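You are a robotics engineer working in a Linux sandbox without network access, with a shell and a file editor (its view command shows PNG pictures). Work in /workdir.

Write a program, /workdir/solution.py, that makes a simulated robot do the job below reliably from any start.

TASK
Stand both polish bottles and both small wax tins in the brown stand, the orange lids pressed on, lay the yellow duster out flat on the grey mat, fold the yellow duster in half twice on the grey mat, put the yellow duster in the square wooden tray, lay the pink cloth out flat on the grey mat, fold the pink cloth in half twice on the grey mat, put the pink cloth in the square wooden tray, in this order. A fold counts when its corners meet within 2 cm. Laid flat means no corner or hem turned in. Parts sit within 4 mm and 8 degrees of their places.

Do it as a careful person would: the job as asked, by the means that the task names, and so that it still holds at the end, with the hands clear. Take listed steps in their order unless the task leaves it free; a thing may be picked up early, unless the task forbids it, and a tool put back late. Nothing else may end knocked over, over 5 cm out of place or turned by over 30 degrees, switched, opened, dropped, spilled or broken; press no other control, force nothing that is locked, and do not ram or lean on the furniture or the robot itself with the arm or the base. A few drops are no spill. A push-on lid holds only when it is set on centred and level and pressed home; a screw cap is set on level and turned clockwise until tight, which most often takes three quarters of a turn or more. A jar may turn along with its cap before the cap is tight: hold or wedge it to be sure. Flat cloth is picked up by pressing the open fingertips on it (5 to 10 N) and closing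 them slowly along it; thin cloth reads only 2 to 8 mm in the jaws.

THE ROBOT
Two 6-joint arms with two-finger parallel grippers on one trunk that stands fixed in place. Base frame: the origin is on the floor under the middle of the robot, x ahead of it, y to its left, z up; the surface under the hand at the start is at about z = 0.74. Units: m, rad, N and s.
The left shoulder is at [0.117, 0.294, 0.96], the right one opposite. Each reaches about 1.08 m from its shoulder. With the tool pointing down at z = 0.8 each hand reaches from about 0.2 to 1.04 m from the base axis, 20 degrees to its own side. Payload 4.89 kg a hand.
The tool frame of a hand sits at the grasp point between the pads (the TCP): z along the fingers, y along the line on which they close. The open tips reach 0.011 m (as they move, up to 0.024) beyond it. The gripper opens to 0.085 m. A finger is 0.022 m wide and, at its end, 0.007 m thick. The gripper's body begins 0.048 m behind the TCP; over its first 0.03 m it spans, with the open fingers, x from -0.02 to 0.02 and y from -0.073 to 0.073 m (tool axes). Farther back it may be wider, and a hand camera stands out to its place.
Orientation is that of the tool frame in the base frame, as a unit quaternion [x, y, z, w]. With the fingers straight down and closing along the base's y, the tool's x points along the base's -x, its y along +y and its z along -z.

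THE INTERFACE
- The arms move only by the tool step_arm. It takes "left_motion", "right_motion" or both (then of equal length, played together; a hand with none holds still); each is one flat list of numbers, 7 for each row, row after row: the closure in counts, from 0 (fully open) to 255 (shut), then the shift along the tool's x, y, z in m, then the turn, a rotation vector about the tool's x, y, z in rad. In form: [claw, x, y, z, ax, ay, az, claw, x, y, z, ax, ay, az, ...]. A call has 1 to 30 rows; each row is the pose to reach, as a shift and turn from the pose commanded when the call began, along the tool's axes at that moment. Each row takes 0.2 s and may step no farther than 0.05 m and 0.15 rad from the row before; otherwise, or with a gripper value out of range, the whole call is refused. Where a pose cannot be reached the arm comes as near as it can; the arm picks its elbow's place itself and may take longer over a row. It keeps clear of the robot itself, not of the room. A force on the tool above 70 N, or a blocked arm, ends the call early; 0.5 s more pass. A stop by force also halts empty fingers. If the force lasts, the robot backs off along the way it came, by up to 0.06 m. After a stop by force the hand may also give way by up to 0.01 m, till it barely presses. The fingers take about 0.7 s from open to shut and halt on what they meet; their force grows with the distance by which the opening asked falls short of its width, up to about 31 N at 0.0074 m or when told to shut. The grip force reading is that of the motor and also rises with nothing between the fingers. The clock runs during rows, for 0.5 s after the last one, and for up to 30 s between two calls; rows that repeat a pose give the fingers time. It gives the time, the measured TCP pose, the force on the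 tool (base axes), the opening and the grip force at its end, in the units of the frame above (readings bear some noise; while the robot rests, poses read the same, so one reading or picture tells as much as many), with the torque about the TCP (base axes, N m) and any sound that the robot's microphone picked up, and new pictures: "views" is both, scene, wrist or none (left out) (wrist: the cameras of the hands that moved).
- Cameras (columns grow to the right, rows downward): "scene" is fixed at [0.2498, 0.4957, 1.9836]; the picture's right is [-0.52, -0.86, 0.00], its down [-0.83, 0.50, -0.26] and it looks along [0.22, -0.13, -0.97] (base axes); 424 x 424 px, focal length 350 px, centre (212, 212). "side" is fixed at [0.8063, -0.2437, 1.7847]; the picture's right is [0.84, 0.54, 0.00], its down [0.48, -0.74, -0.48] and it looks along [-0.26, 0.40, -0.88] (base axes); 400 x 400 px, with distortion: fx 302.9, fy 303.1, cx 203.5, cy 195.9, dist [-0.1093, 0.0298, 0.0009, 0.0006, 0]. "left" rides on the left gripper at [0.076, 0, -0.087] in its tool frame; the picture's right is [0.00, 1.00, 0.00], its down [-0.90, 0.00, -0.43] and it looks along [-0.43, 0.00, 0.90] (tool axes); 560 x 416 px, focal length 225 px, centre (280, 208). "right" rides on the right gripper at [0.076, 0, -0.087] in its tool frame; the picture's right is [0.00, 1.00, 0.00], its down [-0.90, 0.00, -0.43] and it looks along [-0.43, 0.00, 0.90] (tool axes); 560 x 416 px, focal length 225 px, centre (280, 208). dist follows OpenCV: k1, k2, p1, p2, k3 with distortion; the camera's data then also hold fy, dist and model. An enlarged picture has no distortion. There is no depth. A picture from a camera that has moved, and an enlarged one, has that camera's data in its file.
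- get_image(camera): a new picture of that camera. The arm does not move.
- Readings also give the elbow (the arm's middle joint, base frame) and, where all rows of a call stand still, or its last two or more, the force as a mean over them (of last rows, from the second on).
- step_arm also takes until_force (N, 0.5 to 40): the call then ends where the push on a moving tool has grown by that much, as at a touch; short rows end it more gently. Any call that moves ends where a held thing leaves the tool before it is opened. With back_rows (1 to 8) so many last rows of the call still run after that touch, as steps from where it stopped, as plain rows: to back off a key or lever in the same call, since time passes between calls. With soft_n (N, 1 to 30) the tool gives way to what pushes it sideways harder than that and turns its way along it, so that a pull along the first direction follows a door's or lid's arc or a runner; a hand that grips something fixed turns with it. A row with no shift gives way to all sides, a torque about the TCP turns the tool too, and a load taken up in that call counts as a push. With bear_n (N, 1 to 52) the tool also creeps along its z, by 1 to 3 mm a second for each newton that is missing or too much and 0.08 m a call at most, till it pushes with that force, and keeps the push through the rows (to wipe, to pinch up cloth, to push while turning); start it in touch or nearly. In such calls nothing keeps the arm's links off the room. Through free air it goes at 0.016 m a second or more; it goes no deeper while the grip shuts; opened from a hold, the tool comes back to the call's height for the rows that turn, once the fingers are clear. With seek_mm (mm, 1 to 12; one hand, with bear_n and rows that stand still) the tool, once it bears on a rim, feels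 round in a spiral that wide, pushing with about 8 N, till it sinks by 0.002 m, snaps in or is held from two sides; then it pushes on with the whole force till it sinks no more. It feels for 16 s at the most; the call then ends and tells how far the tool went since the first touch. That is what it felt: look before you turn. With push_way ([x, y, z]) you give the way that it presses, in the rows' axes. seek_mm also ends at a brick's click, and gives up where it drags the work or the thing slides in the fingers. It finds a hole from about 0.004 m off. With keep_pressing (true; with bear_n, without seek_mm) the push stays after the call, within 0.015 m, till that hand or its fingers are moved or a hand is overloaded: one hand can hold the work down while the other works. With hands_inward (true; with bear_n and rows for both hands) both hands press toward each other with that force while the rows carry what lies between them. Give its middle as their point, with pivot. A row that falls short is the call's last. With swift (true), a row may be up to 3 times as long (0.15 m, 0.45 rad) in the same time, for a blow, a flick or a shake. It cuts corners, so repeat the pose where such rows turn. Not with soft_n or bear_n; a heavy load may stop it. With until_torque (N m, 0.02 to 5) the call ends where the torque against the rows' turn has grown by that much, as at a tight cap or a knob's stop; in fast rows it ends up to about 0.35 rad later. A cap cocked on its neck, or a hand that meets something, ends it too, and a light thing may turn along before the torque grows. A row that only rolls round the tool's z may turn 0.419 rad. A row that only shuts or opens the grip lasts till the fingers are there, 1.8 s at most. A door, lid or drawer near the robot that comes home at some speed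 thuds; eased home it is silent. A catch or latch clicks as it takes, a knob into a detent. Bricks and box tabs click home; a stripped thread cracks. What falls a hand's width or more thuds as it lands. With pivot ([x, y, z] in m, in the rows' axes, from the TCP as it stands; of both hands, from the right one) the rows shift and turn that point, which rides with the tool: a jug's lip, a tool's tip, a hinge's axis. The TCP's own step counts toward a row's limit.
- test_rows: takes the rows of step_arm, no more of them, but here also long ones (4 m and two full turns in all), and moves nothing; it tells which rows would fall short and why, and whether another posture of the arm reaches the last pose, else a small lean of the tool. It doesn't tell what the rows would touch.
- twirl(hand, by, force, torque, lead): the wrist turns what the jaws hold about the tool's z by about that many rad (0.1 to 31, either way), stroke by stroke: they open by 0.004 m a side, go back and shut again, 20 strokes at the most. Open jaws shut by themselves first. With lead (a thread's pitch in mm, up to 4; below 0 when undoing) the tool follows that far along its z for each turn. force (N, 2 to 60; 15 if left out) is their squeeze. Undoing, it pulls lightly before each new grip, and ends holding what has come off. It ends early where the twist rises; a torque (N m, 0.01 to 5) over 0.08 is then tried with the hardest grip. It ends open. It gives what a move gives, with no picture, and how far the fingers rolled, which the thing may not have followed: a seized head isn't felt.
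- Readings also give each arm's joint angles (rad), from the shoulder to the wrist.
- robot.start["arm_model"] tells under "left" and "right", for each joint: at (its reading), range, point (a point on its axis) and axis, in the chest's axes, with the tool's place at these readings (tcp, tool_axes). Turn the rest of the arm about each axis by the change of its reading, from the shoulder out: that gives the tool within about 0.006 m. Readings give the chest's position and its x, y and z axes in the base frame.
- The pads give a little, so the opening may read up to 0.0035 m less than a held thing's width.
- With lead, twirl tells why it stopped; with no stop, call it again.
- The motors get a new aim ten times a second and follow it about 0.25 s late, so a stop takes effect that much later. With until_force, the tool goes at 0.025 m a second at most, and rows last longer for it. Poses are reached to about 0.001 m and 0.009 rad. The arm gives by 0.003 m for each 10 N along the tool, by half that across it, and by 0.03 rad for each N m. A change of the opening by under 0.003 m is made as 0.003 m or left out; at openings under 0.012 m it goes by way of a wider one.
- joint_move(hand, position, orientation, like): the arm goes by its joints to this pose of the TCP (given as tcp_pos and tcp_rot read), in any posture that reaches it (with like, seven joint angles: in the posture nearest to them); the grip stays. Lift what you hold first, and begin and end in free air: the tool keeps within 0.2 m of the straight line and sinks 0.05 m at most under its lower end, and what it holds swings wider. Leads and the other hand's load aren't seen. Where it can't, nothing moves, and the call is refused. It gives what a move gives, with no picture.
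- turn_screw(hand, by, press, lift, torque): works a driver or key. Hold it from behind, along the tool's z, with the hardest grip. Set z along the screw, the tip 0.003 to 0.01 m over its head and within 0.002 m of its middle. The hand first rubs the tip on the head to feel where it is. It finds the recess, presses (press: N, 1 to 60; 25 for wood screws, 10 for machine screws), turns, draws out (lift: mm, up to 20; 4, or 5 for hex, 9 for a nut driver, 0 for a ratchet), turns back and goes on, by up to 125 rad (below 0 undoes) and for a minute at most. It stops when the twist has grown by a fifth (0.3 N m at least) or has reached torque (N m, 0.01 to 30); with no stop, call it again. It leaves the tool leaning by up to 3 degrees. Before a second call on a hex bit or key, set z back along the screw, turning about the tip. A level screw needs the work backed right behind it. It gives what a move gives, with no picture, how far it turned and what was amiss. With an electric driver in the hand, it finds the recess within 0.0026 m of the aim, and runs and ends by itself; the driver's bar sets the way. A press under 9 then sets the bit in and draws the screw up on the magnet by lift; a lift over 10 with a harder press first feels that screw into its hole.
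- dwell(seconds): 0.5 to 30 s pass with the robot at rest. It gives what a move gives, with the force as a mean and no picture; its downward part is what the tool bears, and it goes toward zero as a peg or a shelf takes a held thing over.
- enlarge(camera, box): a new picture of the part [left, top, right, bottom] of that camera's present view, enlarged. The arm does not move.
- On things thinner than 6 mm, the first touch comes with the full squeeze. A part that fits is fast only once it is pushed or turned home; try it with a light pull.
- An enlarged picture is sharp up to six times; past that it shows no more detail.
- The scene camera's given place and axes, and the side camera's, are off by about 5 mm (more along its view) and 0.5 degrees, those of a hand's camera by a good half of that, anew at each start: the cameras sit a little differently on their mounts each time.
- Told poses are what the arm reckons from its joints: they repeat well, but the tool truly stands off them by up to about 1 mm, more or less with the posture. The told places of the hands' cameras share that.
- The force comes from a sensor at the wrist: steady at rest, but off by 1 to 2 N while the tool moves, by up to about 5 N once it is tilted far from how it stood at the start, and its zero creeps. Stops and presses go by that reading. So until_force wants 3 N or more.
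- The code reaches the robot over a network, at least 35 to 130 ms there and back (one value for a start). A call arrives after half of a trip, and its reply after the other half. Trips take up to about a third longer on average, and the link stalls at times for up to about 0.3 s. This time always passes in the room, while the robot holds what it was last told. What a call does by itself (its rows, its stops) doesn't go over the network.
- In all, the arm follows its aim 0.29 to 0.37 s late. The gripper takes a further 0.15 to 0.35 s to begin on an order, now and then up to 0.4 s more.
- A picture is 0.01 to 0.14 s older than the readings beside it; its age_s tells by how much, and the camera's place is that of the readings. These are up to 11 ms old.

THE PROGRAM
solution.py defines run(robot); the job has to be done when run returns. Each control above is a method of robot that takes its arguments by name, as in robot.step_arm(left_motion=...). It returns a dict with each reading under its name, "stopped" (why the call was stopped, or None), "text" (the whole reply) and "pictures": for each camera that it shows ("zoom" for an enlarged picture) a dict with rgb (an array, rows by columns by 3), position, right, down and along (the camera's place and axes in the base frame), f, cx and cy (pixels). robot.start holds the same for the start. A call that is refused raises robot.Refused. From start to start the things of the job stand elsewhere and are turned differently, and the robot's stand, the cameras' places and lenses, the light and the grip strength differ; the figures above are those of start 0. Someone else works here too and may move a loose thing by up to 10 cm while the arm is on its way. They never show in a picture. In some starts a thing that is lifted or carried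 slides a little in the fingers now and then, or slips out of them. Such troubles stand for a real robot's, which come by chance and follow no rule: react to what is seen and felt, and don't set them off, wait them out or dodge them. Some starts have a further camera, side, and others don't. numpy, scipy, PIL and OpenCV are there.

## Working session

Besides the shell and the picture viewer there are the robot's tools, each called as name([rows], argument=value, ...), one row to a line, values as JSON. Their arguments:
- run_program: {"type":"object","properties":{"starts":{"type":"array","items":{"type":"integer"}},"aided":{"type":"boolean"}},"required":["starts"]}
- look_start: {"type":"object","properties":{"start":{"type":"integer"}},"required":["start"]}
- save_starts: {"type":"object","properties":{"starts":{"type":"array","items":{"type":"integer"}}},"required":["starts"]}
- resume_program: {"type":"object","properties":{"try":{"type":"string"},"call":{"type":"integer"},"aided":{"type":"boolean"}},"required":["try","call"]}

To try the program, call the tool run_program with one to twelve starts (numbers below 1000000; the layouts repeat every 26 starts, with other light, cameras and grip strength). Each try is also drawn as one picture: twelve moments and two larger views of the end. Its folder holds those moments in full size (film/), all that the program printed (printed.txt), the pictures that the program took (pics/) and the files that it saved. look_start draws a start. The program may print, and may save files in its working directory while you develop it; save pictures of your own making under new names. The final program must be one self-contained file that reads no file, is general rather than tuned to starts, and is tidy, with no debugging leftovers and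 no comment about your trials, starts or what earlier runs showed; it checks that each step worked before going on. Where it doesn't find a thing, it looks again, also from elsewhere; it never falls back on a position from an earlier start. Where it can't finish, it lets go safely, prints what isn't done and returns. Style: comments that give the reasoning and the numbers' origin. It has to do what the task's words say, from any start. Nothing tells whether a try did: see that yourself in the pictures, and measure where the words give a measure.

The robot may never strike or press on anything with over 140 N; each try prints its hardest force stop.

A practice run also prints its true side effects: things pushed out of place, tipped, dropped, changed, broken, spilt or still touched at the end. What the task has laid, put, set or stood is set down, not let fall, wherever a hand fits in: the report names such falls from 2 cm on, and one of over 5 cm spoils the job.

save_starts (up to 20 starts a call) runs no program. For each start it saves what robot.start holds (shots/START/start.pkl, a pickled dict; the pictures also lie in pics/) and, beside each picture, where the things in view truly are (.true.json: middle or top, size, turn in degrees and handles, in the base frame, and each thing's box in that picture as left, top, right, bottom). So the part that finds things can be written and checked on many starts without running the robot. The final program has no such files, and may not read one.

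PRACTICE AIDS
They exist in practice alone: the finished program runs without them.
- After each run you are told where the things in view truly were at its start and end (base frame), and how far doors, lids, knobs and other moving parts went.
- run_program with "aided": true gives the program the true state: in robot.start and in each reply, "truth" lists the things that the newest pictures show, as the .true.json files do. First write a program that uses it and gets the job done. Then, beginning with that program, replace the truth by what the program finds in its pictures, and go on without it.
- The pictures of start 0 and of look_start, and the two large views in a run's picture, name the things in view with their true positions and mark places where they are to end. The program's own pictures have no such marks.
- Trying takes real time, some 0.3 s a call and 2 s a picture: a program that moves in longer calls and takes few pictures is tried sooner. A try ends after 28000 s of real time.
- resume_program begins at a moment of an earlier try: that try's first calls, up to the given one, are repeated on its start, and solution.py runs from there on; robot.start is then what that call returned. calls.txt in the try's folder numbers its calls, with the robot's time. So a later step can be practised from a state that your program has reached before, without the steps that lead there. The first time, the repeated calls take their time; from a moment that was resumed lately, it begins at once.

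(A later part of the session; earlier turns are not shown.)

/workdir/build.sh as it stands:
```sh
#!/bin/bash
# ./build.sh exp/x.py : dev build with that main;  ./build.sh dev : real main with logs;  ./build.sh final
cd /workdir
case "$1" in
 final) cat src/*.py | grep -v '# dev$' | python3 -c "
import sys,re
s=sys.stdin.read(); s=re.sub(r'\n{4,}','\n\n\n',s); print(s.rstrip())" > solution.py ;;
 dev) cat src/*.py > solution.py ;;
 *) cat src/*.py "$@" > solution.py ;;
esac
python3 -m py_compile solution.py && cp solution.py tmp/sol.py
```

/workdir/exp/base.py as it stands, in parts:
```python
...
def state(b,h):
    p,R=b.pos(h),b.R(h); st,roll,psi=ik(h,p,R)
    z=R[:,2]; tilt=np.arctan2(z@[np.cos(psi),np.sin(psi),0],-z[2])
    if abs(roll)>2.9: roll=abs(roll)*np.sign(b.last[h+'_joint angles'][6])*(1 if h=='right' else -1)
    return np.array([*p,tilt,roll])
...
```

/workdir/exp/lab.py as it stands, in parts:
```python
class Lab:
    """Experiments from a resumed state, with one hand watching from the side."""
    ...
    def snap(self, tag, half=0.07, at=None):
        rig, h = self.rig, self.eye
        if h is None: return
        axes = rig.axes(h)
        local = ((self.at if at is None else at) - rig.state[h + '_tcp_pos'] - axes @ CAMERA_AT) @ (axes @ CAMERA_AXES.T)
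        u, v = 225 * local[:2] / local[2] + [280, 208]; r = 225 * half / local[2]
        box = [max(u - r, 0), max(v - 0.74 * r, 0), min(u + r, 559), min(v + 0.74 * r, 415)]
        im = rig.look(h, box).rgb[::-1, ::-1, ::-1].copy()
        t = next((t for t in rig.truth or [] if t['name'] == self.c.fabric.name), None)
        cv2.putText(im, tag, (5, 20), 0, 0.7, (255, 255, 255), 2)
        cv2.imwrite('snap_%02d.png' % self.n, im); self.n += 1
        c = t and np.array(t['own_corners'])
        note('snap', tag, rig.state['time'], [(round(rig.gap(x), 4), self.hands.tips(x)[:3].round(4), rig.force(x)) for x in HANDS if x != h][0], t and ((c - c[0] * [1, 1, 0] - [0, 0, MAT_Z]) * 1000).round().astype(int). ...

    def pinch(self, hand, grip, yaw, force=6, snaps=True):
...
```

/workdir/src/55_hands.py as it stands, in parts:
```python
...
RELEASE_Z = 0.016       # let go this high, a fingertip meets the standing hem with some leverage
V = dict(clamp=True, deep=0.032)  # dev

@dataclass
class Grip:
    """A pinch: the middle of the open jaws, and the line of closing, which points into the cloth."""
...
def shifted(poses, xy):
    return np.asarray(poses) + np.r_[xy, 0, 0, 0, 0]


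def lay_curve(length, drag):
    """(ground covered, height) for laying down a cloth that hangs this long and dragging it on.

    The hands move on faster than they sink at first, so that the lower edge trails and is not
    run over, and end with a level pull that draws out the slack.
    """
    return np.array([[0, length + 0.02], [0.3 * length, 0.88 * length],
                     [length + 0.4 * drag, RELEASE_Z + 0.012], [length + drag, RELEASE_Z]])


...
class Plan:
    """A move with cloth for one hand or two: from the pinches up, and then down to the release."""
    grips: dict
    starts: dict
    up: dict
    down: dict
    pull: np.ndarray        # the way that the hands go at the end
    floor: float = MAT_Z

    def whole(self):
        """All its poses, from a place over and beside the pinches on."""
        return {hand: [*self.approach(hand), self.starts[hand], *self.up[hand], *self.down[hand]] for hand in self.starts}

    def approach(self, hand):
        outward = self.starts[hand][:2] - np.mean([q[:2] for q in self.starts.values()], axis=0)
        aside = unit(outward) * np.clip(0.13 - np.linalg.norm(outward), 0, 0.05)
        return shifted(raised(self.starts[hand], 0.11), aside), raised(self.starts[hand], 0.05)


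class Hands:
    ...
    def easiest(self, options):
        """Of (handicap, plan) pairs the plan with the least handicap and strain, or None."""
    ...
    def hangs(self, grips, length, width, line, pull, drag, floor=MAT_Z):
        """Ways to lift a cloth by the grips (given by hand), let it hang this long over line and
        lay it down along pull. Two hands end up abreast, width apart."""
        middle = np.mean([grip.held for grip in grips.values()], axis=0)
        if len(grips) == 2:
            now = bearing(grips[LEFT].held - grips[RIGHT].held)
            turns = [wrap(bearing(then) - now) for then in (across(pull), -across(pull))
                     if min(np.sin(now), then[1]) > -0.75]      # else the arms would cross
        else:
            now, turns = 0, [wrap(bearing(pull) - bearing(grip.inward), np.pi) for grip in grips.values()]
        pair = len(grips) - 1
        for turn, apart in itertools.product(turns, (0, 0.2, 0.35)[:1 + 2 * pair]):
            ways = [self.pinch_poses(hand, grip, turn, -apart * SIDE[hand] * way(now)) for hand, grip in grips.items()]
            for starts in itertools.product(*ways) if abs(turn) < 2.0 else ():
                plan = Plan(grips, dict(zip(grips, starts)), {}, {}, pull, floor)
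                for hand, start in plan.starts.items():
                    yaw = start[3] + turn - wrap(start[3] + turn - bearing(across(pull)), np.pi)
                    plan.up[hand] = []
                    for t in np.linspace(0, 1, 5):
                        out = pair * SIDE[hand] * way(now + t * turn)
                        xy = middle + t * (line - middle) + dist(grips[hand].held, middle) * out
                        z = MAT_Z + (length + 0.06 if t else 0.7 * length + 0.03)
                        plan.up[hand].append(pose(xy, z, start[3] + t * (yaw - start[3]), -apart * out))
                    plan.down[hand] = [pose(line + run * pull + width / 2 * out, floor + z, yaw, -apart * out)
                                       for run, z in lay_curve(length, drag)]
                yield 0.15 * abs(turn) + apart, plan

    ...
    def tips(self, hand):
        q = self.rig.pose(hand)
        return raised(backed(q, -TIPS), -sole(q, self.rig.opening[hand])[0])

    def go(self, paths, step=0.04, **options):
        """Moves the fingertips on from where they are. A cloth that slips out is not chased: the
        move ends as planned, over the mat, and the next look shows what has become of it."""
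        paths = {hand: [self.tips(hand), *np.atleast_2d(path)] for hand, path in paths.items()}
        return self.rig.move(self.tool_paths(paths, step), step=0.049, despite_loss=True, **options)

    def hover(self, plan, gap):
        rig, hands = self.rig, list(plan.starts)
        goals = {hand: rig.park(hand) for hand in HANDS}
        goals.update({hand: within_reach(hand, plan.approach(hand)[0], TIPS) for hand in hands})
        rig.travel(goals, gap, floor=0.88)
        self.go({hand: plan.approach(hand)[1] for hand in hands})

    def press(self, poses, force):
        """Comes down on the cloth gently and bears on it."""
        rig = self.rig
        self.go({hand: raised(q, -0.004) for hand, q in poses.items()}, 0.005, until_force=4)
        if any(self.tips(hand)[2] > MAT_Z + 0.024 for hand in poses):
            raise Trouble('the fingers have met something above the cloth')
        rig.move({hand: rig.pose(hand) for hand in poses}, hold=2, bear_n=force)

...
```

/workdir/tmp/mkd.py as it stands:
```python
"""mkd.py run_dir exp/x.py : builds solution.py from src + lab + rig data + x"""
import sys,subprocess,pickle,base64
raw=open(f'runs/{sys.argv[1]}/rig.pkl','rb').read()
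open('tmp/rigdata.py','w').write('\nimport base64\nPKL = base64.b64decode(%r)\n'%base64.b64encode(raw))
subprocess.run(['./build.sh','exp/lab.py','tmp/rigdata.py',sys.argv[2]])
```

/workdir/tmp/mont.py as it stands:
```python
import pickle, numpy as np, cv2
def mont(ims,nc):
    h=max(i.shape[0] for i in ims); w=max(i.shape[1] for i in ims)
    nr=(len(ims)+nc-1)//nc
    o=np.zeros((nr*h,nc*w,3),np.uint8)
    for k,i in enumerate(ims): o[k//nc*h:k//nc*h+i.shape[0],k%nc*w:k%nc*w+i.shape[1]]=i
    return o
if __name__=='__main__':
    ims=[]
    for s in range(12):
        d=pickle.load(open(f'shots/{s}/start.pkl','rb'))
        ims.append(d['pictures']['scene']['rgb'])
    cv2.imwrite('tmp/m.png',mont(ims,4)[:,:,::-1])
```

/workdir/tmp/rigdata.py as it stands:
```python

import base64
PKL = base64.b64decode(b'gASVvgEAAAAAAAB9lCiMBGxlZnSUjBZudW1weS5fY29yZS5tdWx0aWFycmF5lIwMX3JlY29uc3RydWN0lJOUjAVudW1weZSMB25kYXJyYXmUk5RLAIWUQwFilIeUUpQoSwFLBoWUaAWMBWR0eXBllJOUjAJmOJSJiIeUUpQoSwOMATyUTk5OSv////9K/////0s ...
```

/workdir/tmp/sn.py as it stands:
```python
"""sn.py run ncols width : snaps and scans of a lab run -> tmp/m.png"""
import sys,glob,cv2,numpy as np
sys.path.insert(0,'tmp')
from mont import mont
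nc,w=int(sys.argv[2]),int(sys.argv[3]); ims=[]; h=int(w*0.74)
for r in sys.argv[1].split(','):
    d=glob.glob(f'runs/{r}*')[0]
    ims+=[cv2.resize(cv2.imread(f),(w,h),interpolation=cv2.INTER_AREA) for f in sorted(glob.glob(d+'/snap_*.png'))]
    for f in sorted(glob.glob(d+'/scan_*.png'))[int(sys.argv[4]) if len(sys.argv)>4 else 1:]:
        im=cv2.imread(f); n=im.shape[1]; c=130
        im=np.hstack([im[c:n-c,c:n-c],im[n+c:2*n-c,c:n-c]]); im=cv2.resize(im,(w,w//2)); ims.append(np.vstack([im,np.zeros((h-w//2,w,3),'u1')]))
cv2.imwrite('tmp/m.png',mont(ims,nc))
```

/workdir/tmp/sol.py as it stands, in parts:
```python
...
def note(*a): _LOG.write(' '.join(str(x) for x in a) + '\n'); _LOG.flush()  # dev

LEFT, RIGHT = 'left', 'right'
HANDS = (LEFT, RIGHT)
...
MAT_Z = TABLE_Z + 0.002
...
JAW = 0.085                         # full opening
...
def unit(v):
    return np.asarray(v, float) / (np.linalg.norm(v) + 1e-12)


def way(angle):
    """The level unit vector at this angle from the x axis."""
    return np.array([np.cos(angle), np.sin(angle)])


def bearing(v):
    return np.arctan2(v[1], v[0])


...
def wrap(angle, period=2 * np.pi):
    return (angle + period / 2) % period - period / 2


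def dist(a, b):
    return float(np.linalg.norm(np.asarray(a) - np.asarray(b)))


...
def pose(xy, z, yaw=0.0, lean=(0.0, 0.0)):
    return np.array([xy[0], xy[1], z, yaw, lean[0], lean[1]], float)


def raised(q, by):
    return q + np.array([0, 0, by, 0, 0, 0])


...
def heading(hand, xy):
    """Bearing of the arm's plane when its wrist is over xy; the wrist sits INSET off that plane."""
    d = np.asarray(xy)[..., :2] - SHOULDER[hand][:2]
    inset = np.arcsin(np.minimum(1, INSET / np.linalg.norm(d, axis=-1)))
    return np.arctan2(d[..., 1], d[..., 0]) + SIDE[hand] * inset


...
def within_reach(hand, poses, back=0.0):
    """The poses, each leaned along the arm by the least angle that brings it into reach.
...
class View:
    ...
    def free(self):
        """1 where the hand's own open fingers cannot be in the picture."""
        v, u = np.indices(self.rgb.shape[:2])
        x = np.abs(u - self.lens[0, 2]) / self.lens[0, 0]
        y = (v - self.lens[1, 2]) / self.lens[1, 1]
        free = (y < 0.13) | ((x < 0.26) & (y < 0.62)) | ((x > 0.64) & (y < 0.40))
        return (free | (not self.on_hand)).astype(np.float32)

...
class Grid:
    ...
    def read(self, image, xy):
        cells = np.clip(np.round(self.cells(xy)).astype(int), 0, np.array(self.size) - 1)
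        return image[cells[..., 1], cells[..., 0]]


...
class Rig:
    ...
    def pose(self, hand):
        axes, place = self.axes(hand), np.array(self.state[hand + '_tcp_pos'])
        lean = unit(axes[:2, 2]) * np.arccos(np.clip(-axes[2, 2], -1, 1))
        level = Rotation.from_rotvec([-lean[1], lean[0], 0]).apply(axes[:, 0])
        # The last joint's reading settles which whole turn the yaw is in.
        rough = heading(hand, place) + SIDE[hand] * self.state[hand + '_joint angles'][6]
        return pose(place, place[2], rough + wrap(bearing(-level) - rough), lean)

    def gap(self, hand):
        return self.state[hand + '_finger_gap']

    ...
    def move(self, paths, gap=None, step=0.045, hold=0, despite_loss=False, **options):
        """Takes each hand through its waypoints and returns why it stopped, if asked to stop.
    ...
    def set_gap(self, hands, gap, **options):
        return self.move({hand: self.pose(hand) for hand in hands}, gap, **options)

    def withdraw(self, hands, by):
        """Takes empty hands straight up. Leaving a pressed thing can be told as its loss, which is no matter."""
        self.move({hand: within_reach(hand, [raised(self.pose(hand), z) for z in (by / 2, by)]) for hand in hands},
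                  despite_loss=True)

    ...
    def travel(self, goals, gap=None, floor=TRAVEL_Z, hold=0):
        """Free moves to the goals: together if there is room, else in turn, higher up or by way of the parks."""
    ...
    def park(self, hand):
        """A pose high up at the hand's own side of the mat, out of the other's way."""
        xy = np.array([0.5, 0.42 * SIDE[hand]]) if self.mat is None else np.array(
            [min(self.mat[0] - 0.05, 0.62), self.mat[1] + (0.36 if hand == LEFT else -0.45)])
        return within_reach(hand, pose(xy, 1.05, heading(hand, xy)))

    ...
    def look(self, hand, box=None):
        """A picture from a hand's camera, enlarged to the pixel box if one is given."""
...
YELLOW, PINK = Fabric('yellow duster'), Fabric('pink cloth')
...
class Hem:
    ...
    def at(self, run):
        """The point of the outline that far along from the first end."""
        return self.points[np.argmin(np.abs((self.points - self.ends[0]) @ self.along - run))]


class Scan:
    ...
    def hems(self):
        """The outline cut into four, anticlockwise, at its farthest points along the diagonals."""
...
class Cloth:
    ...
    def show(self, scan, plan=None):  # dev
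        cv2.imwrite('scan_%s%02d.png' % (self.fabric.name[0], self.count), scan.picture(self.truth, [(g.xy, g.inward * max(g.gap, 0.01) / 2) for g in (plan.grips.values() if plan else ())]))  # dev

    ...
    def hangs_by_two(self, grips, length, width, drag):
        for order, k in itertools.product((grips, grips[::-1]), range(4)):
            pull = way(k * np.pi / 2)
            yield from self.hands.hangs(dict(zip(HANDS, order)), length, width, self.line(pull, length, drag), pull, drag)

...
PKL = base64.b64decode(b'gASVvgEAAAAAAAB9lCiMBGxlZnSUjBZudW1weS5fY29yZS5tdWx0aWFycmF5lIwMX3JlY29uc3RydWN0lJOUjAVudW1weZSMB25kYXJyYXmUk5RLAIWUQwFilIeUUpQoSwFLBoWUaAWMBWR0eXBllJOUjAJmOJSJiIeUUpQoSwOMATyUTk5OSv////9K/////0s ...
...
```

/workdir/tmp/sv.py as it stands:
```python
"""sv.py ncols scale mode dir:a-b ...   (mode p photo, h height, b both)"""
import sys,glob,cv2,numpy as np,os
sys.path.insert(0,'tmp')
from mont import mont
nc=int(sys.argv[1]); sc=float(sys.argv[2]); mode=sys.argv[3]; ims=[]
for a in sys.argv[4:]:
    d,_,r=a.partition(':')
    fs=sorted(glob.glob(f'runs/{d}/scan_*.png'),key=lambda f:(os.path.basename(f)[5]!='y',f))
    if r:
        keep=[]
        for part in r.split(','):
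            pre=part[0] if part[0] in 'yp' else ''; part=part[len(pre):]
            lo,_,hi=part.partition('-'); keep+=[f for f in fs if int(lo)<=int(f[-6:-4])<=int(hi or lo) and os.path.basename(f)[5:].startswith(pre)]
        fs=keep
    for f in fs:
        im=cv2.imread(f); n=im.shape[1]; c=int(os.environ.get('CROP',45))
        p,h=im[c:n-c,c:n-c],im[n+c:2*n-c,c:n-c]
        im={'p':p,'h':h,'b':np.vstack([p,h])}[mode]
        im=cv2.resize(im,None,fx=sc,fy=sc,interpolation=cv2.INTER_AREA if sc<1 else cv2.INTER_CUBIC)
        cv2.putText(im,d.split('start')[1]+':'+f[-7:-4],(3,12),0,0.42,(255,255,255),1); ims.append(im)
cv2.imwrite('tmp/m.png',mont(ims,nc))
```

View /workdir/tmp/m.png

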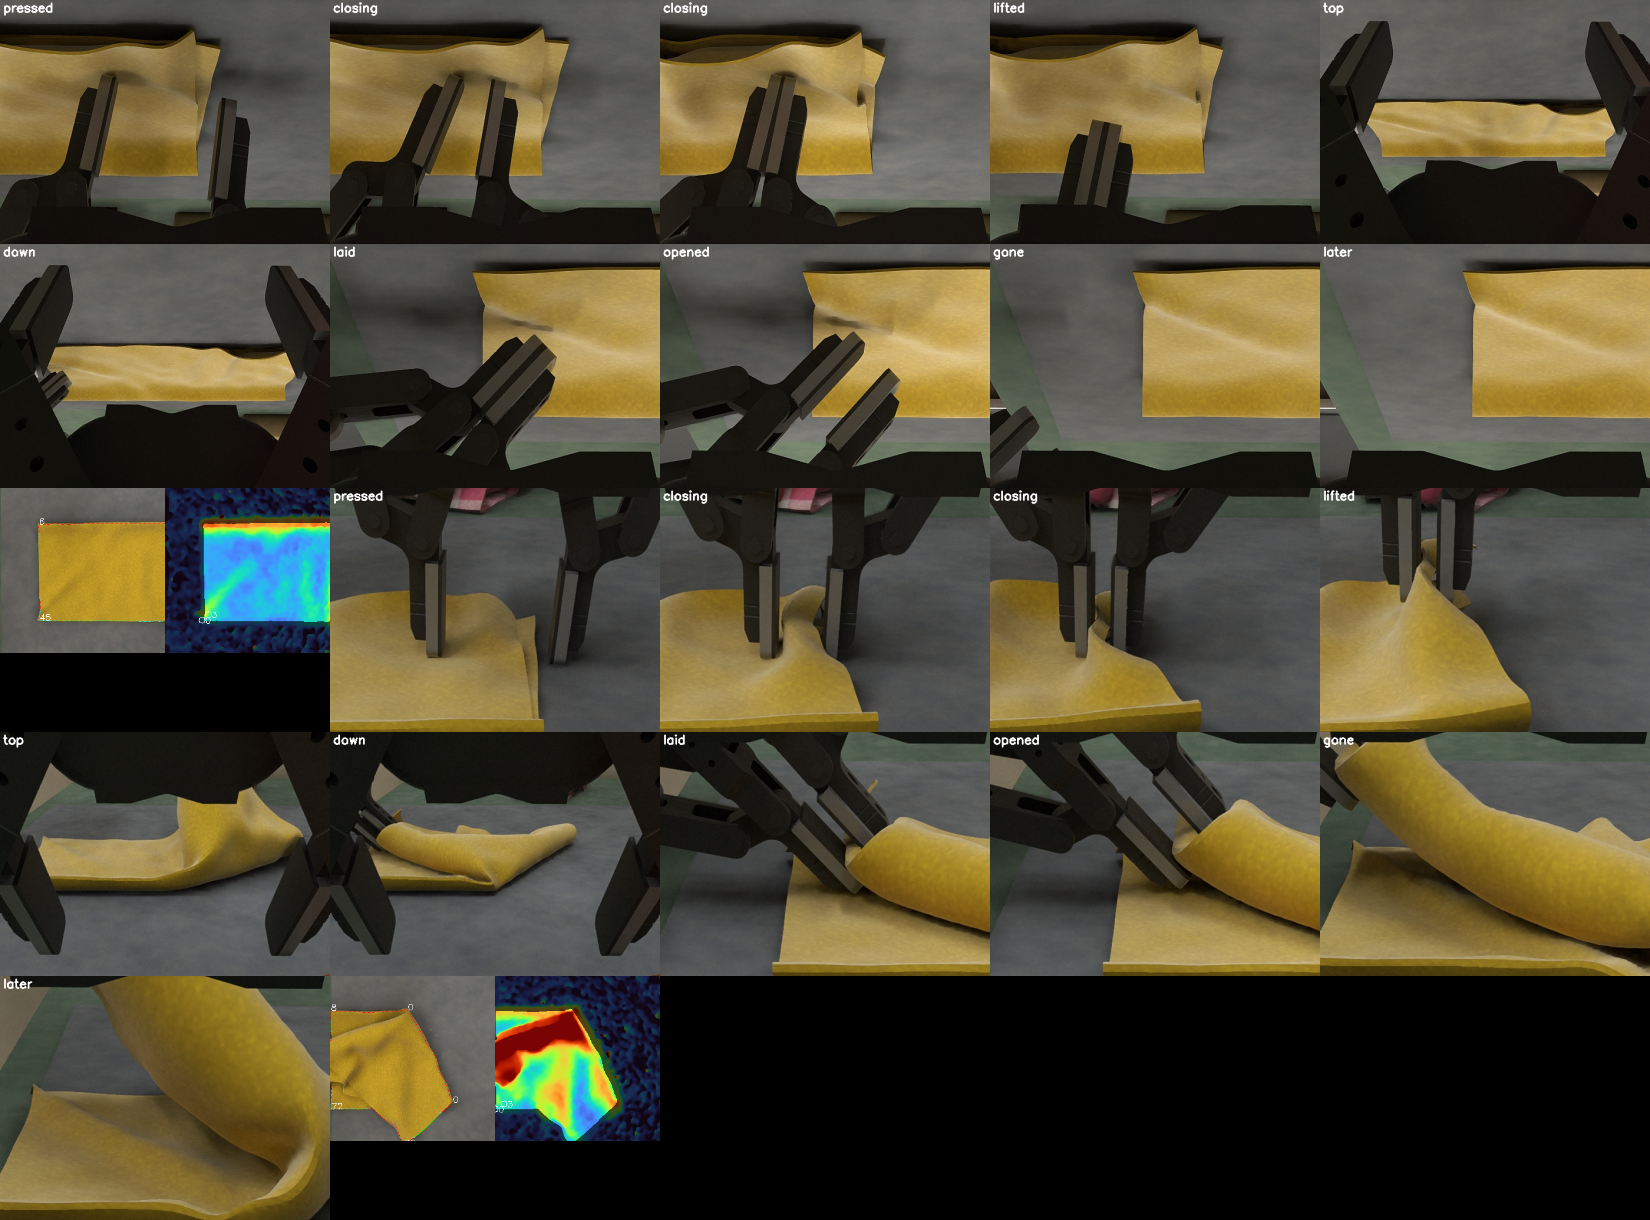

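```bash
cd /workdir; python3 - <<'E'
import re
s=open('src/55_hands.py').read()
s=s.replace("""    floor: float = MAT_Z

    def whole""","""    floor: float = MAT_Z
    turn: float = 0.0       # by how much the cloth is turned on the way

    def whole""")
s=s.replace("plan = Plan(grips, dict(zip(grips, starts)), {}, {}, pull, floor)\n                for hand, start in plan.starts.items():\n                    yaw =","plan = Plan(grips, dict(zip(grips, starts)), {}, {}, pull, floor, turn)\n                for hand, start in plan.starts.items():\n                    yaw =")
open('src/55_hands.py','w').write(s)
E
cat >> exp/lab.py <<'E'

    def eyes(self, tag, hands=HANDS):
        for h in hands:
            im = self.rig.look(h, [130, 90, 430, 312]).rgb[:, :, ::-1].copy()
            cv2.putText(im, tag + ' ' + h[0], (5, 20), 0, 0.7, (255, 255, 255), 2)
            cv2.imwrite('snap_%02d.png' % self.n, im); self.n += 1
        self.tell(tag)

    def tell(self, tag):
        rig = self.rig
        t = next((t for t in rig.truth or [] if t['name'] == self.c.fabric.name), None)
        c = t and np.array(t['own_corners'])
        note('snap', tag, rig.state['time'], [round(rig.gap(x), 4) for x in HANDS], t and ((c - c[0] * [1, 1, 0] - [0, 0, MAT_Z]) * 1000).round().astype(int).tolist())

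    def halve(self, scan, points, along, length, bias, gap=0.036, only=None):
        """centre-lift by two points; the leading half is longer by 2*bias"""
        c = self.c
        def options():
            for sense in (1, -1):
                grips = [Grip(p - sense * bias * along, along, gap) for p in points]
                for handicap, plan in c.hangs_by_two(grips, length - 0.015, dist(*points), 0.03):
                    if way(bearing(plan.pull) - plan.turn) @ along * sense > 0 and (only is None or (plan.pull @ only > 0.9 and abs(plan.turn) < 0.7)):
                        yield handicap, plan
        plan = self.hands.easiest(options())
        note('HALVE', plan.pull.round(2), round(plan.turn, 2), {h: q.round(3) for h, q in plan.starts.items()})
        c.show(scan, plan)
        return plan

    def do(self, plan, look=True):
        rig, hands, c = self.rig, self.hands, self.c
        hs = list(plan.starts)
        hands.pinch(plan)
        if look: self.eyes('lifted', hs)
        hands.go(plan.up, 0.03)
        if look: self.eyes('up', hs)
        hands.go(plan.down, 0.03)
        if look: self.eyes('laid', hs)
        rig.set_gap(hs, max(g.gap for g in plan.grips.values()), despite_loss=True)
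        rig.withdraw(hs, 0.09)
        c.place = np.mean([p[-1][:2] for p in plan.down.values()], axis=0) - 0.075 * plan.pull
E
cat > exp/d3.py <<'E'


def run(robot):
    L = Lab(robot, PKL, YELLOW, (0.68, 0.15)); rig, hands, c = L.rig, L.hands, L.c
    V.update(clamp=False)
    scan = c.scan()
    k = int(np.argmin([h.inward[0] for h in scan.hems])); a, b = scan.hems[k], scan.hems[(k + 2) % 4]
    plan = L.halve(scan, [h.at(h.length / 2) + 0.014 * h.inward for h in (a, b)], unit(a.along - b.along), a.length / 2, 0.008, only=way(-np.pi / 2))
    L.do(plan, False)
    scan = c.scan()
    k = int(np.argmax([h.inward @ plan.pull for h in scan.hems])); free, closed = scan.hems[k], scan.hems[(k + 2) % 4]
    note('width', [round(h.length, 3) for h in scan.hems])
    plan = L.halve(scan, [free.at(free.length / 2) + 0.003 * free.inward, closed.at(closed.length / 2) + 0.012 * closed.inward], unit(free.along - closed.along), free.length / 2, 0.0)
    L.do(plan)
    scan = c.scan()
    note('width', [round(h.length, 3) for h in scan.hems])
E
python3 tmp/mkd.py 017_start1 exp/d3.py
```

```text
(no output)
```

resume_program(try="017_start1", call=210, aided=true)

```text
start 1: the program ran to its end; ended at 457 s after 53 calls; force stops 0; side effects: none; picture: runs/022_start1/film.png
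truly, at the start (base frame, m): small wax tin middle [0.49, -0.154, 0.758], turned -113.0 degrees; polish bottle middle [0.591, -0.221, 0.783], turned 154.0 degrees; small wax tin middle [0.478, -0.073, 0.758], turned -165.0 degrees; polish bottle middle [0.575, -0.33, 0.783], turned -5.0 degrees; orange tin lid middle [0.567, -0.112, 0.747], turned -169.0 degrees; orange tin lid middle [0.643, -0.133, 0.747], turned -80.0 degrees; yellow duster middle [0.531, 0.687, 0.758], its own corners [[0.51, 0.57, 0.741], [0.57, 0.651, 0.741], [0.497, 0.799, 0.749], [0.545, 0.599, 0.75]], 20% lying open; grey mat top [0.755, 0.205, 0.742], turned -90.0 degrees; cloth tray top [0.936, -0.217, 0.747], turned -91.0 degrees; pink cloth middle [0.806, 0.578, 0.761], its own corners [[0.834, 0.679, 0.741], [0.806, 0.602, 0.741], [0.798, 0.528, 0.781], [0.788, 0.659, 0.742]], 24% lying open; brown polish stand middle [0.74, -0.206, 0.755], turned -90.0 degrees
truly, at the end (base frame, m): small wax tin middle [0.741, -0.184, 0.772], turned -114.0 degrees; polish bottle middle [0.74, -0.247, 0.797], turned 156.0 degrees; small wax tin middle [0.741, -0.115, 0.772], turned -164.0 degrees; polish bottle middle [0.74, -0.306, 0.797], turned -8.0 degrees; orange tin lid middle [0.741, -0.115, 0.786], turned -171.0 degrees; orange tin lid middle [0.741, -0.183, 0.787], turned -16.0 degrees; yellow duster middle [0.69, 0.143, 0.751], its own corners [[0.749, 0.198, 0.744], [0.756, 0.201, 0.761], [0.787, 0.205, 0.743], [0.767, 0.181, 0.757]], 25% lying open; grey mat top [0.755, 0.205, 0.742], turned -90.0 degrees; cloth tray top [0.936, -0.217, 0.747], turned -91.0 degrees; pink cloth middle [0.806, 0.578, 0.761], its own corners [[0.834, 0.679, 0.741], [0.806, 0.602, 0.741], [0.798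, 0.528, 0.781], [0.788, 0.659, 0.742]], 24% lying open; brown polish stand middle [0.74, -0.206, 0.755], turned -90.0 degrees; orange t-shirt middle [0.705, -0.544, 0.752], its own corners (two of the hem, then the upper outer ends) [[0.511, -0.541, 0.745], [0.507, -0.554, 0.765], [0.659, -0.626, 0.759], [0.654, -0.464, 0.759]], the middle of its top edge [0.815, -0.558, 0.759], 37% lying open; square wooden tray middle [0.936, -0.217, 0.757], turned -91.0 degrees
```

```bash
cd /workdir; python3 tmp/sn.py 022 4 420; cut -c1-260 runs/022_*/log.txt
```

```text
scan y 1 374.7 651 area 0.0912 open 0.99 e1 294 e2 434 [0.84, 0.68, 0.84, 1.0] [[0.599, 0.315, 0.745], [0.893, 0.307, 0.743], [0.894, -0.004, 0.743], [0.602, 0.003, 0.743]]
  plans 10 0.11
HALVE [-0. -1.] 0.03 {'left': array([ 0.877,  0.16 ,  0.742, -0.004,  0.   ,  0.   ]), 'right': array([ 0.614,  0.168,  0.742, -0.004,  0.   ,  0.   ])}
  bear 384.7 [(np.float64(0.7424), np.float64(4.43)), (np.float64(0.7425), np.float64(4.31))]
  shut 387.9 [(np.float64(0.7436), 0.0004, np.float64(6.02), 0.0021), (np.float64(0.7436), 0.0011, np.float64(6.04), 0.0021)]
  lifted 389.4 [(0.0021, 23.7), (0.0017, 24.9)]
scan y 2 410.9 755 area 0.0400 open 0.45 e1 33 e2 287 [0.03, 0.0, 0.37, 0.17] [[0.535, 0.225, 0.748], [0.822, 0.216, 0.756], [0.821, 0.232, 0.758], [0.547, 0.195, 0.743]]
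width [0.298, 0.14, 0.284, 0.136]
  plans 72 0.85
HALVE [-1.  0.] 0.06 {'left': array([ 0.688,  0.226,  0.742, -1.587, -0.003, -0.2  ]), 'right': array([0.68 , 0.101, 0.742, 1.555, 0.003, 0.2  ])}
  bear 421.4 [(np.float64(0.7409), np.float64(4.24)), (np.float64(0.7421), np.float64(5.62))]
  shut 431.4 [(np.float64(0.742), 0.0002, np.float64(5.98), 0.0017), (np.float64(0.7434), 0.0013, np.float64(6.29), 0.0036)]
  lifted 433.0 [(0.0017, 21.4), (0.0036, 34.9)]
snap lifted 433.0 [0.0017, 0.0036] [[0, 0, 4], [254, -16, 6], [263, -4, 20], [-1, -37, 1]]
snap up 436.0 [0.0017, 0.0036] [[0, 0, 55], [64, -8, 57], [74, -13, 28], [35, -29, 36]]
snap laid 439.0 [0.0017, 0.0036] [[0, 0, 2], [7, 3, 19], [37, 7, 2], [18, -18, 15]]
scan y 3 456.9 951 area 0.0217 open 0.25 e1 34 e2 39 [0.0, 0.01, 0.0, 0.01] [[0.749, 0.198, 0.744], [0.756, 0.201, 0.761], [0.787, 0.205, 0.743], [0.767, 0.181, 0.757]]
width [0.133, 0.14, 0.148, 0.177]
```

View /workdir/tmp/m.png

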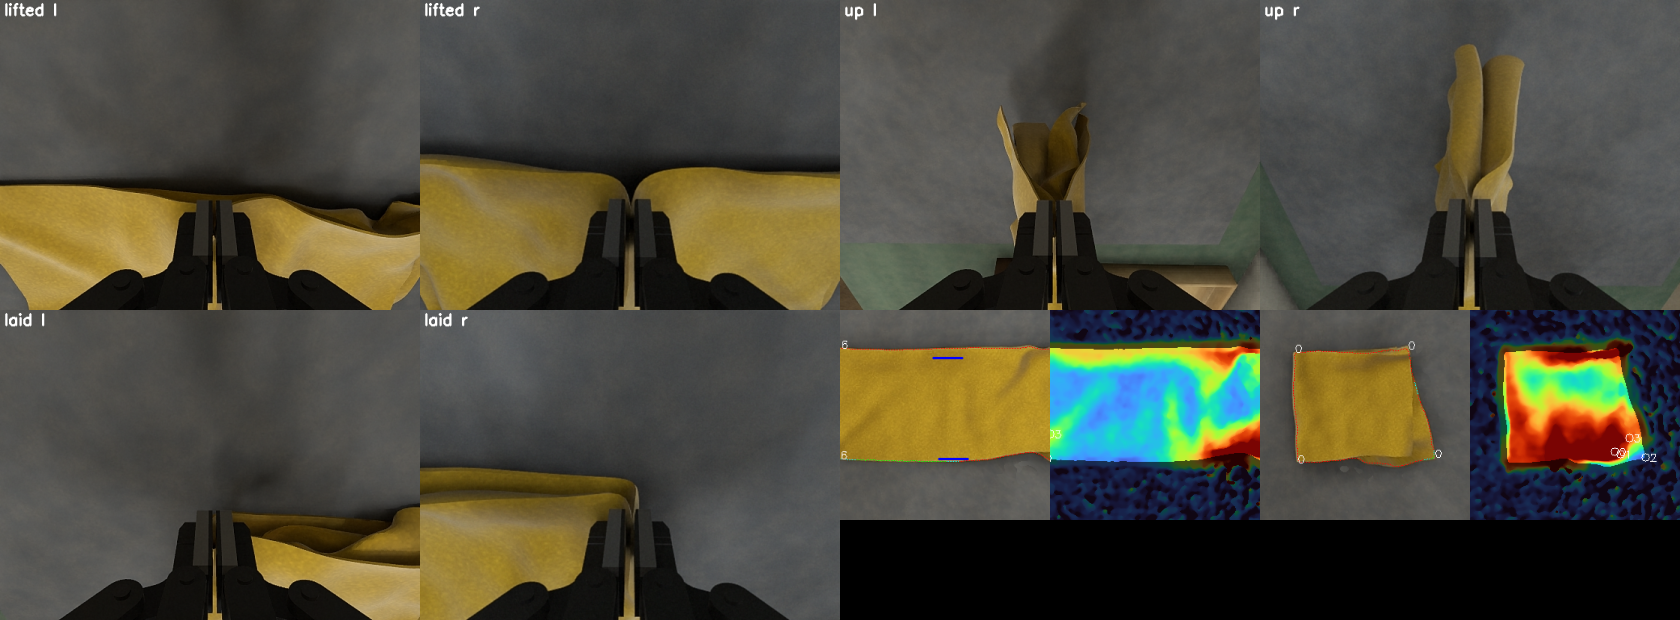

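```bash
cd /workdir; CROP=70 python3 tmp/sv.py 3 1.3 b 022_start1:y1-3; cat runs/022_start1/calls.txt | tail -55 | cut -c1-150 | head -30
```

```text
209 366.1 s step_arm
210 366.3 s enlarge
211 368.2 s step_arm
212 368.4 s get_image
213 368.5 s enlarge
214 370.5 s step_arm
215 370.6 s enlarge
216 372.6 s step_arm
217 372.7 s enlarge
218 374.7 s step_arm
219 374.8 s enlarge
220 379.0 s step_arm
221 380.2 s step_arm
222 383.3 s step_arm
223 384.7 s step_arm
224 387.9 s step_arm
225 389.4 s step_arm
226 392.8 s step_arm
227 395.6 s step_arm
228 397.1 s step_arm
229 398.5 s step_arm
230 401.7 s step_arm
231 404.6 s step_arm
232 404.7 s enlarge
233 406.7 s step_arm
234 406.8 s enlarge
235 408.8 s step_arm
236 408.9 s enlarge
237 410.9 s step_arm
238 411.0 s enlarge
```

View /workdir/tmp/m.png

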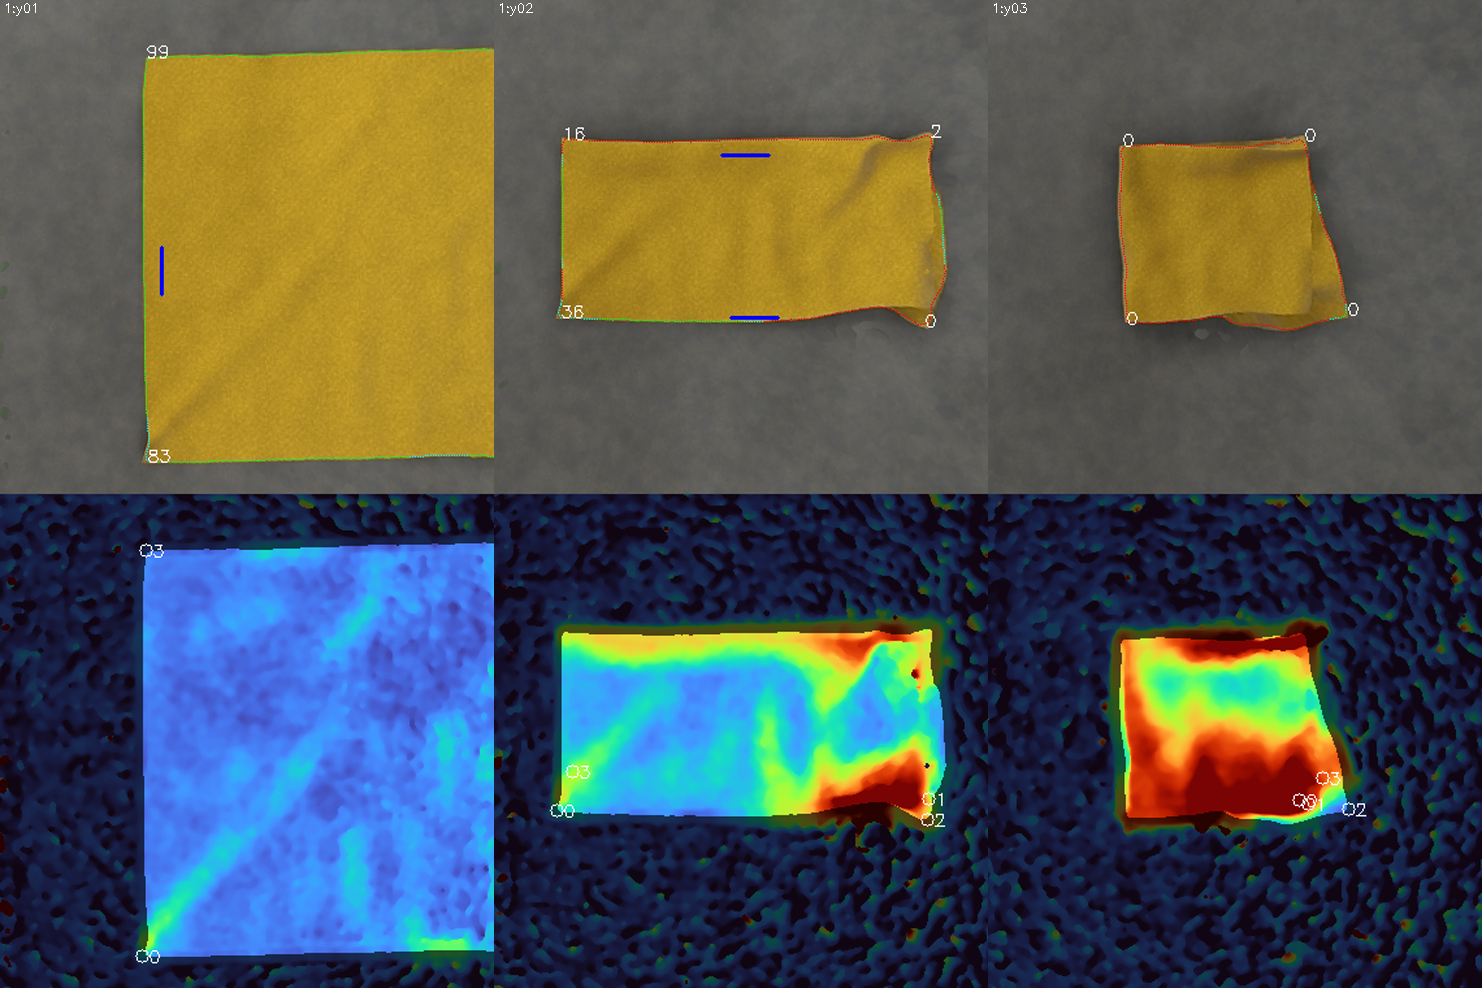

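```bash
cd /workdir; python3 - <<'E'
s=open('src/55_hands.py').read()
old=s[s.index("    return np.array([[0, length + 0.02]"):s.index("@dataclass\nclass Plan")]
s=s.replace(old,"""    return np.array([[0, length + 0.025], [0.3 * length + 0.6 * drag, 0.88 * length],
                     [length + 0.75 * drag, RELEASE_Z + 0.012], [length + drag, RELEASE_Z]])


""")
open('src/55_hands.py','w').write(s)
s=open('exp/lab.py').read()
s=s.replace("dist(*points), 0.03)","dist(*points), 0.08)")
s=s.replace("""        hands.pinch(plan)
        if look""","""        if pinch: pinch(plan)
        else: hands.pinch(plan)
        if look""").replace("def do(self, plan, look=True):","def do(self, plan, look=True, pinch=None):")
s+='''
    def shut(self, plan, force=6):
        rig, hands = self.rig, self.hands
        gap = max(g.gap for g in plan.grips.values())
        hands.press(plan.starts, force)
        rig.move({h: [np.r_[shifted(rig.pose(h), t * (g.held - g.xy)), (1 - t) * gap] for t in (0.33, 0.67, 1)] for h, g in plan.grips.items()}, bear_n=force)
        hands.go({h: [raised(hands.tips(h), z) for z in (0.004, 0.008, 0.012, 0.025)] for h in plan.starts})

    def carry(self, scan, grip, length, pull, centre, roll=0.0, side=None, eye=LEFT):
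        """right hand alone; roll leans the tool about the closing line toward `side`"""
        rig, hands, c = self.rig, self.hands, self.c
        drag = 0.06
        plan = hands.easiest(hands.hangs({RIGHT: grip}, length, 0, centre - (length / 2 + drag) * pull, pull, drag))
        note('CARRY', plan.pull.round(2), round(plan.turn, 2), plan.starts[RIGHT].round(3), plan.down[RIGHT][-1].round(3))
        c.show(scan, plan)
        hands.hover(plan, grip.gap)
        hands.press(plan.starts, 6); self.eyes('pressed', [RIGHT])
        self.shut(plan); self.eyes('lifted', [RIGHT])
        hands.go(plan.up, 0.03); self.eyes('up', [RIGHT])
        self.far_eye('up', hands.tips(RIGHT)[:3] - [0, 0, 0.08])
        hands.go(plan.down, 0.03); self.eyes('laid', [RIGHT])
        rig.set_gap([RIGHT], grip.gap, despite_loss=True)
        rig.withdraw([RIGHT], 0.09)
        c.place = centre

    def far_eye(self, tag, at, hand=LEFT):
        rig = self.rig
        d = unit(at[:2] - rig.pose(hand)[:2])
        psi = heading(hand, at[:2] - 0.26 * d)
        try:
            rig.travel({hand: within_reach(hand, pose(at[:2] - 0.26 * d, 0.84, psi + wrap(bearing(d) - psi), 0.9 * d))}, JAW, floor=0.86)
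        except Trouble as e:
            note('no watch', e); return
        self.eye = hand
        self.snap(tag, 0.15, at)
        rig.travel({hand: rig.park(hand)}, JAW)
'''
open('exp/lab.py','w').write(s)
E
cat > exp/d4.py <<'E'


def run(robot):
    L = Lab(robot, PKL, YELLOW, (0.68, 0.15)); rig, hands, c = L.rig, L.hands, L.c
    V.update(clamp=False)
    scan = c.scan()
    k = int(np.argmin([h.inward[1] for h in scan.hems])); free, closed = scan.hems[k], scan.hems[(k + 2) % 4]
    note('width', [round(h.length, 3) for h in scan.hems])
    plan = L.halve(scan, [free.at(free.length / 2) + 0.012 * free.inward, closed.at(closed.length / 2) + 0.016 * closed.inward], unit(free.along - closed.along), free.length / 2, 0.0, only=way(np.pi))
    def pinch(plan):
        hands.hover(plan, 0.036)
        q = plan.starts[LEFT]
        hands.go({LEFT: shifted(raised(q, 0.025), 0.008 * free.inward)})
        hands.press({LEFT: shifted(q, 0.008 * free.inward)}, 4); L.eyes('on top', [LEFT])
        rig.move({LEFT: shifted(rig.pose(LEFT), 0.02 * free.inward)}, step=0.005, despite_loss=True, bear_n=4); L.eyes('slid', [LEFT])
        hands.go({LEFT: [raised(hands.tips(LEFT), 0.015), raised(q, 0.02)], RIGHT: [raised(plan.starts[RIGHT], 0.04)] * 2}); L.eyes('back', [LEFT])
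        L.shut(plan)
    L.do(plan, True, pinch)
    scan = c.scan()
    note('width', [round(h.length, 3) for h in scan.hems])
    k = int(np.argmin([h.inward @ plan.pull for h in scan.hems])); ridge = scan.hems[k]
    grip = Grip(ridge.at(ridge.length / 2) + 0.013 * ridge.inward, ridge.inward, 0.042)
    L.carry(scan, grip, 0.13, way(np.pi), np.array([0.64, 0.1]))
    scan = c.scan()
    note('width', [round(h.length, 3) for h in scan.hems])
E
python3 tmp/mkd.py 017_start1 exp/d4.py
```

```text
(no output)
```

resume_program(try="017_start1", call=230, aided=true)

```text
start 1: the program ran to its end; ended at 524 s after 70 calls; force stops 0; side effects: none; picture: runs/023_start1/film.png
truly, at the start (base frame, m): small wax tin middle [0.49, -0.154, 0.758], turned -113.0 degrees; polish bottle middle [0.591, -0.221, 0.783], turned 154.0 degrees; small wax tin middle [0.478, -0.073, 0.758], turned -165.0 degrees; polish bottle middle [0.575, -0.33, 0.783], turned -5.0 degrees; orange tin lid middle [0.567, -0.112, 0.747], turned -169.0 degrees; orange tin lid middle [0.643, -0.133, 0.747], turned -80.0 degrees; yellow duster middle [0.531, 0.687, 0.758], its own corners [[0.51, 0.57, 0.741], [0.57, 0.651, 0.741], [0.497, 0.799, 0.749], [0.545, 0.599, 0.75]], 20% lying open; grey mat top [0.755, 0.205, 0.742], turned -90.0 degrees; cloth tray top [0.936, -0.217, 0.747], turned -91.0 degrees; pink cloth middle [0.806, 0.578, 0.761], its own corners [[0.834, 0.679, 0.741], [0.806, 0.602, 0.741], [0.798, 0.528, 0.781], [0.788, 0.659, 0.742]], 24% lying open; brown polish stand middle [0.74, -0.206, 0.755], turned -90.0 degrees
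truly, at the end (base frame, m): small wax tin middle [0.741, -0.184, 0.772], turned -114.0 degrees; polish bottle middle [0.74, -0.247, 0.797], turned 156.0 degrees; small wax tin middle [0.741, -0.115, 0.772], turned -164.0 degrees; polish bottle middle [0.74, -0.306, 0.797], turned -8.0 degrees; orange tin lid middle [0.741, -0.115, 0.786], turned -171.0 degrees; orange tin lid middle [0.741, -0.183, 0.787], turned -16.0 degrees; yellow duster middle [0.62, 0.095, 0.75], its own corners [[0.685, 0.166, 0.743], [0.688, 0.168, 0.747], [0.699, 0.161, 0.745], [0.695, 0.156, 0.743]], 24% lying open; grey mat top [0.755, 0.205, 0.742], turned -90.0 degrees; cloth tray top [0.936, -0.217, 0.747], turned -91.0 degrees; pink cloth middle [0.806, 0.578, 0.761], its own corners [[0.834, 0.679, 0.741], [0.806, 0.602, 0.741], [0.798, 0.528, 0.781], [0.788, 0.659, 0.742]], 24% lying open; brown polish stand middle [0.74, -0.206, 0.755], turned -90.0 degrees; orange t-shirt middle [0.705, -0.544, 0.752], its own corners (two of the hem, then the upper outer ends) [[0.511, -0.541, 0.745], [0.507, -0.554, 0.765], [0.659, -0.626, 0.759], [0.654, -0.464, 0.759]], the middle of its top edge [0.815, -0.558, 0.759], 37% lying open; square wooden tray middle [0.936, -0.217, 0.757], turned -91.0 degrees
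```

```bash
cd /workdir; python3 tmp/sn.py 023 4 420; cut -c1-260 runs/023_*/log.txt; tail -5 runs/023_*/printed.txt
```

```text
scan y 1 413.6 13 area 0.0459 open 0.52 e1 16 e2 304 [0.09, 0.01, 0.01, 0.54, 0.05] [[0.526, 0.234, 0.746], [0.819, 0.236, 0.744], [0.83, 0.224, 0.746], [0.535, 0.225, 0.743]]
width [0.298, 0.153, 0.294, 0.156]
  plans 12 0.91
HALVE [-1.  0.] 0.02 {'left': array([ 0.68 ,  0.226,  0.742, -1.566,  0.001, -0.2  ]), 'right': array([ 0.678,  0.099,  0.742,  1.576, -0.001,  0.2  ])}
snap on top 424.3 [0.0359, 0.0359] [[0, 0, 4], [294, 2, 2], [305, -10, 4], [10, -9, 1]]
snap slid 426.0 [0.0359, 0.0359] [[0, 0, 4], [285, -1, 2], [297, -12, 4], [9, -10, 1]]
snap back 427.3 [0.0359, 0.0359] [[0, 0, 4], [287, 0, 2], [299, -11, 4], [9, -9, 1]]
snap lifted 444.8 [0.0008, 0.0044] [[0, 0, 4], [282, 1, 2], [293, -11, 5], [10, -7, 1]]
snap up 448.7 [0.0008, 0.0044] [[0, 0, 37], [22, -32, 41], [3, -26, 33], [-7, -19, 35]]
snap laid 452.1 [0.0008, 0.0044] [[0, 0, 1], [12, -7, 4], [15, -11, 3], [6, -16, 1]]
scan y 2 470.0 179 area 0.0224 open 0.26 e1 13 e2 17 [0.0, 0.02, 0.0, 0.0] [[0.772, 0.169, 0.743], [0.783, 0.162, 0.746], [0.786, 0.159, 0.745], [0.777, 0.153, 0.744]]
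width [0.153, 0.147, 0.154, 0.145]
  plans 2 0.06
CARRY [-1.  0.] 0.31 [0.636 0.136 0.742 1.258 0.    0.   ] [0.575 0.1   0.758 1.571 0.    0.   ]
snap pressed 480.9 [0.042, 0.0424] [[0, 0, 1], [11, -7, 4], [14, -10, 3], [5, -16, 1]]
snap lifted 488.2 [0.042, 0.0061] [[0, 0, 1], [4, -3, 4], [10, -7, 3], [5, -15, 1]]
snap up 492.5 [0.042, 0.0036] [[0, 0, 56], [6, -3, 68], [14, -10, 58], [12, -15, 58]]
snap up 498.5 (0.0036, array([0.7639, 0.0997, 0.9327]), array([-0.3,  0.1, -1. ])) [[0, 0, 55], [9, -1, 68], [16, -8, 57], [12, -14, 57]]
snap laid 507.0 [0.0853, 0.0036] [[0, 0, 1], [3, 2, 6], [14, -5, 4], [11, -10, 2]]
scan y 3 524.1 330 area 0.0218 open 0.24 e1 7 e2 15 [0.0, 0.0, 0.0, 0.0] [[0.685, 0.166, 0.743], [0.688, 0.168, 0.747], [0.699, 0.161, 0.745], [0.695, 0.156, 0.743]]
width [0.154, 0.142, 0.155, 0.142]
```

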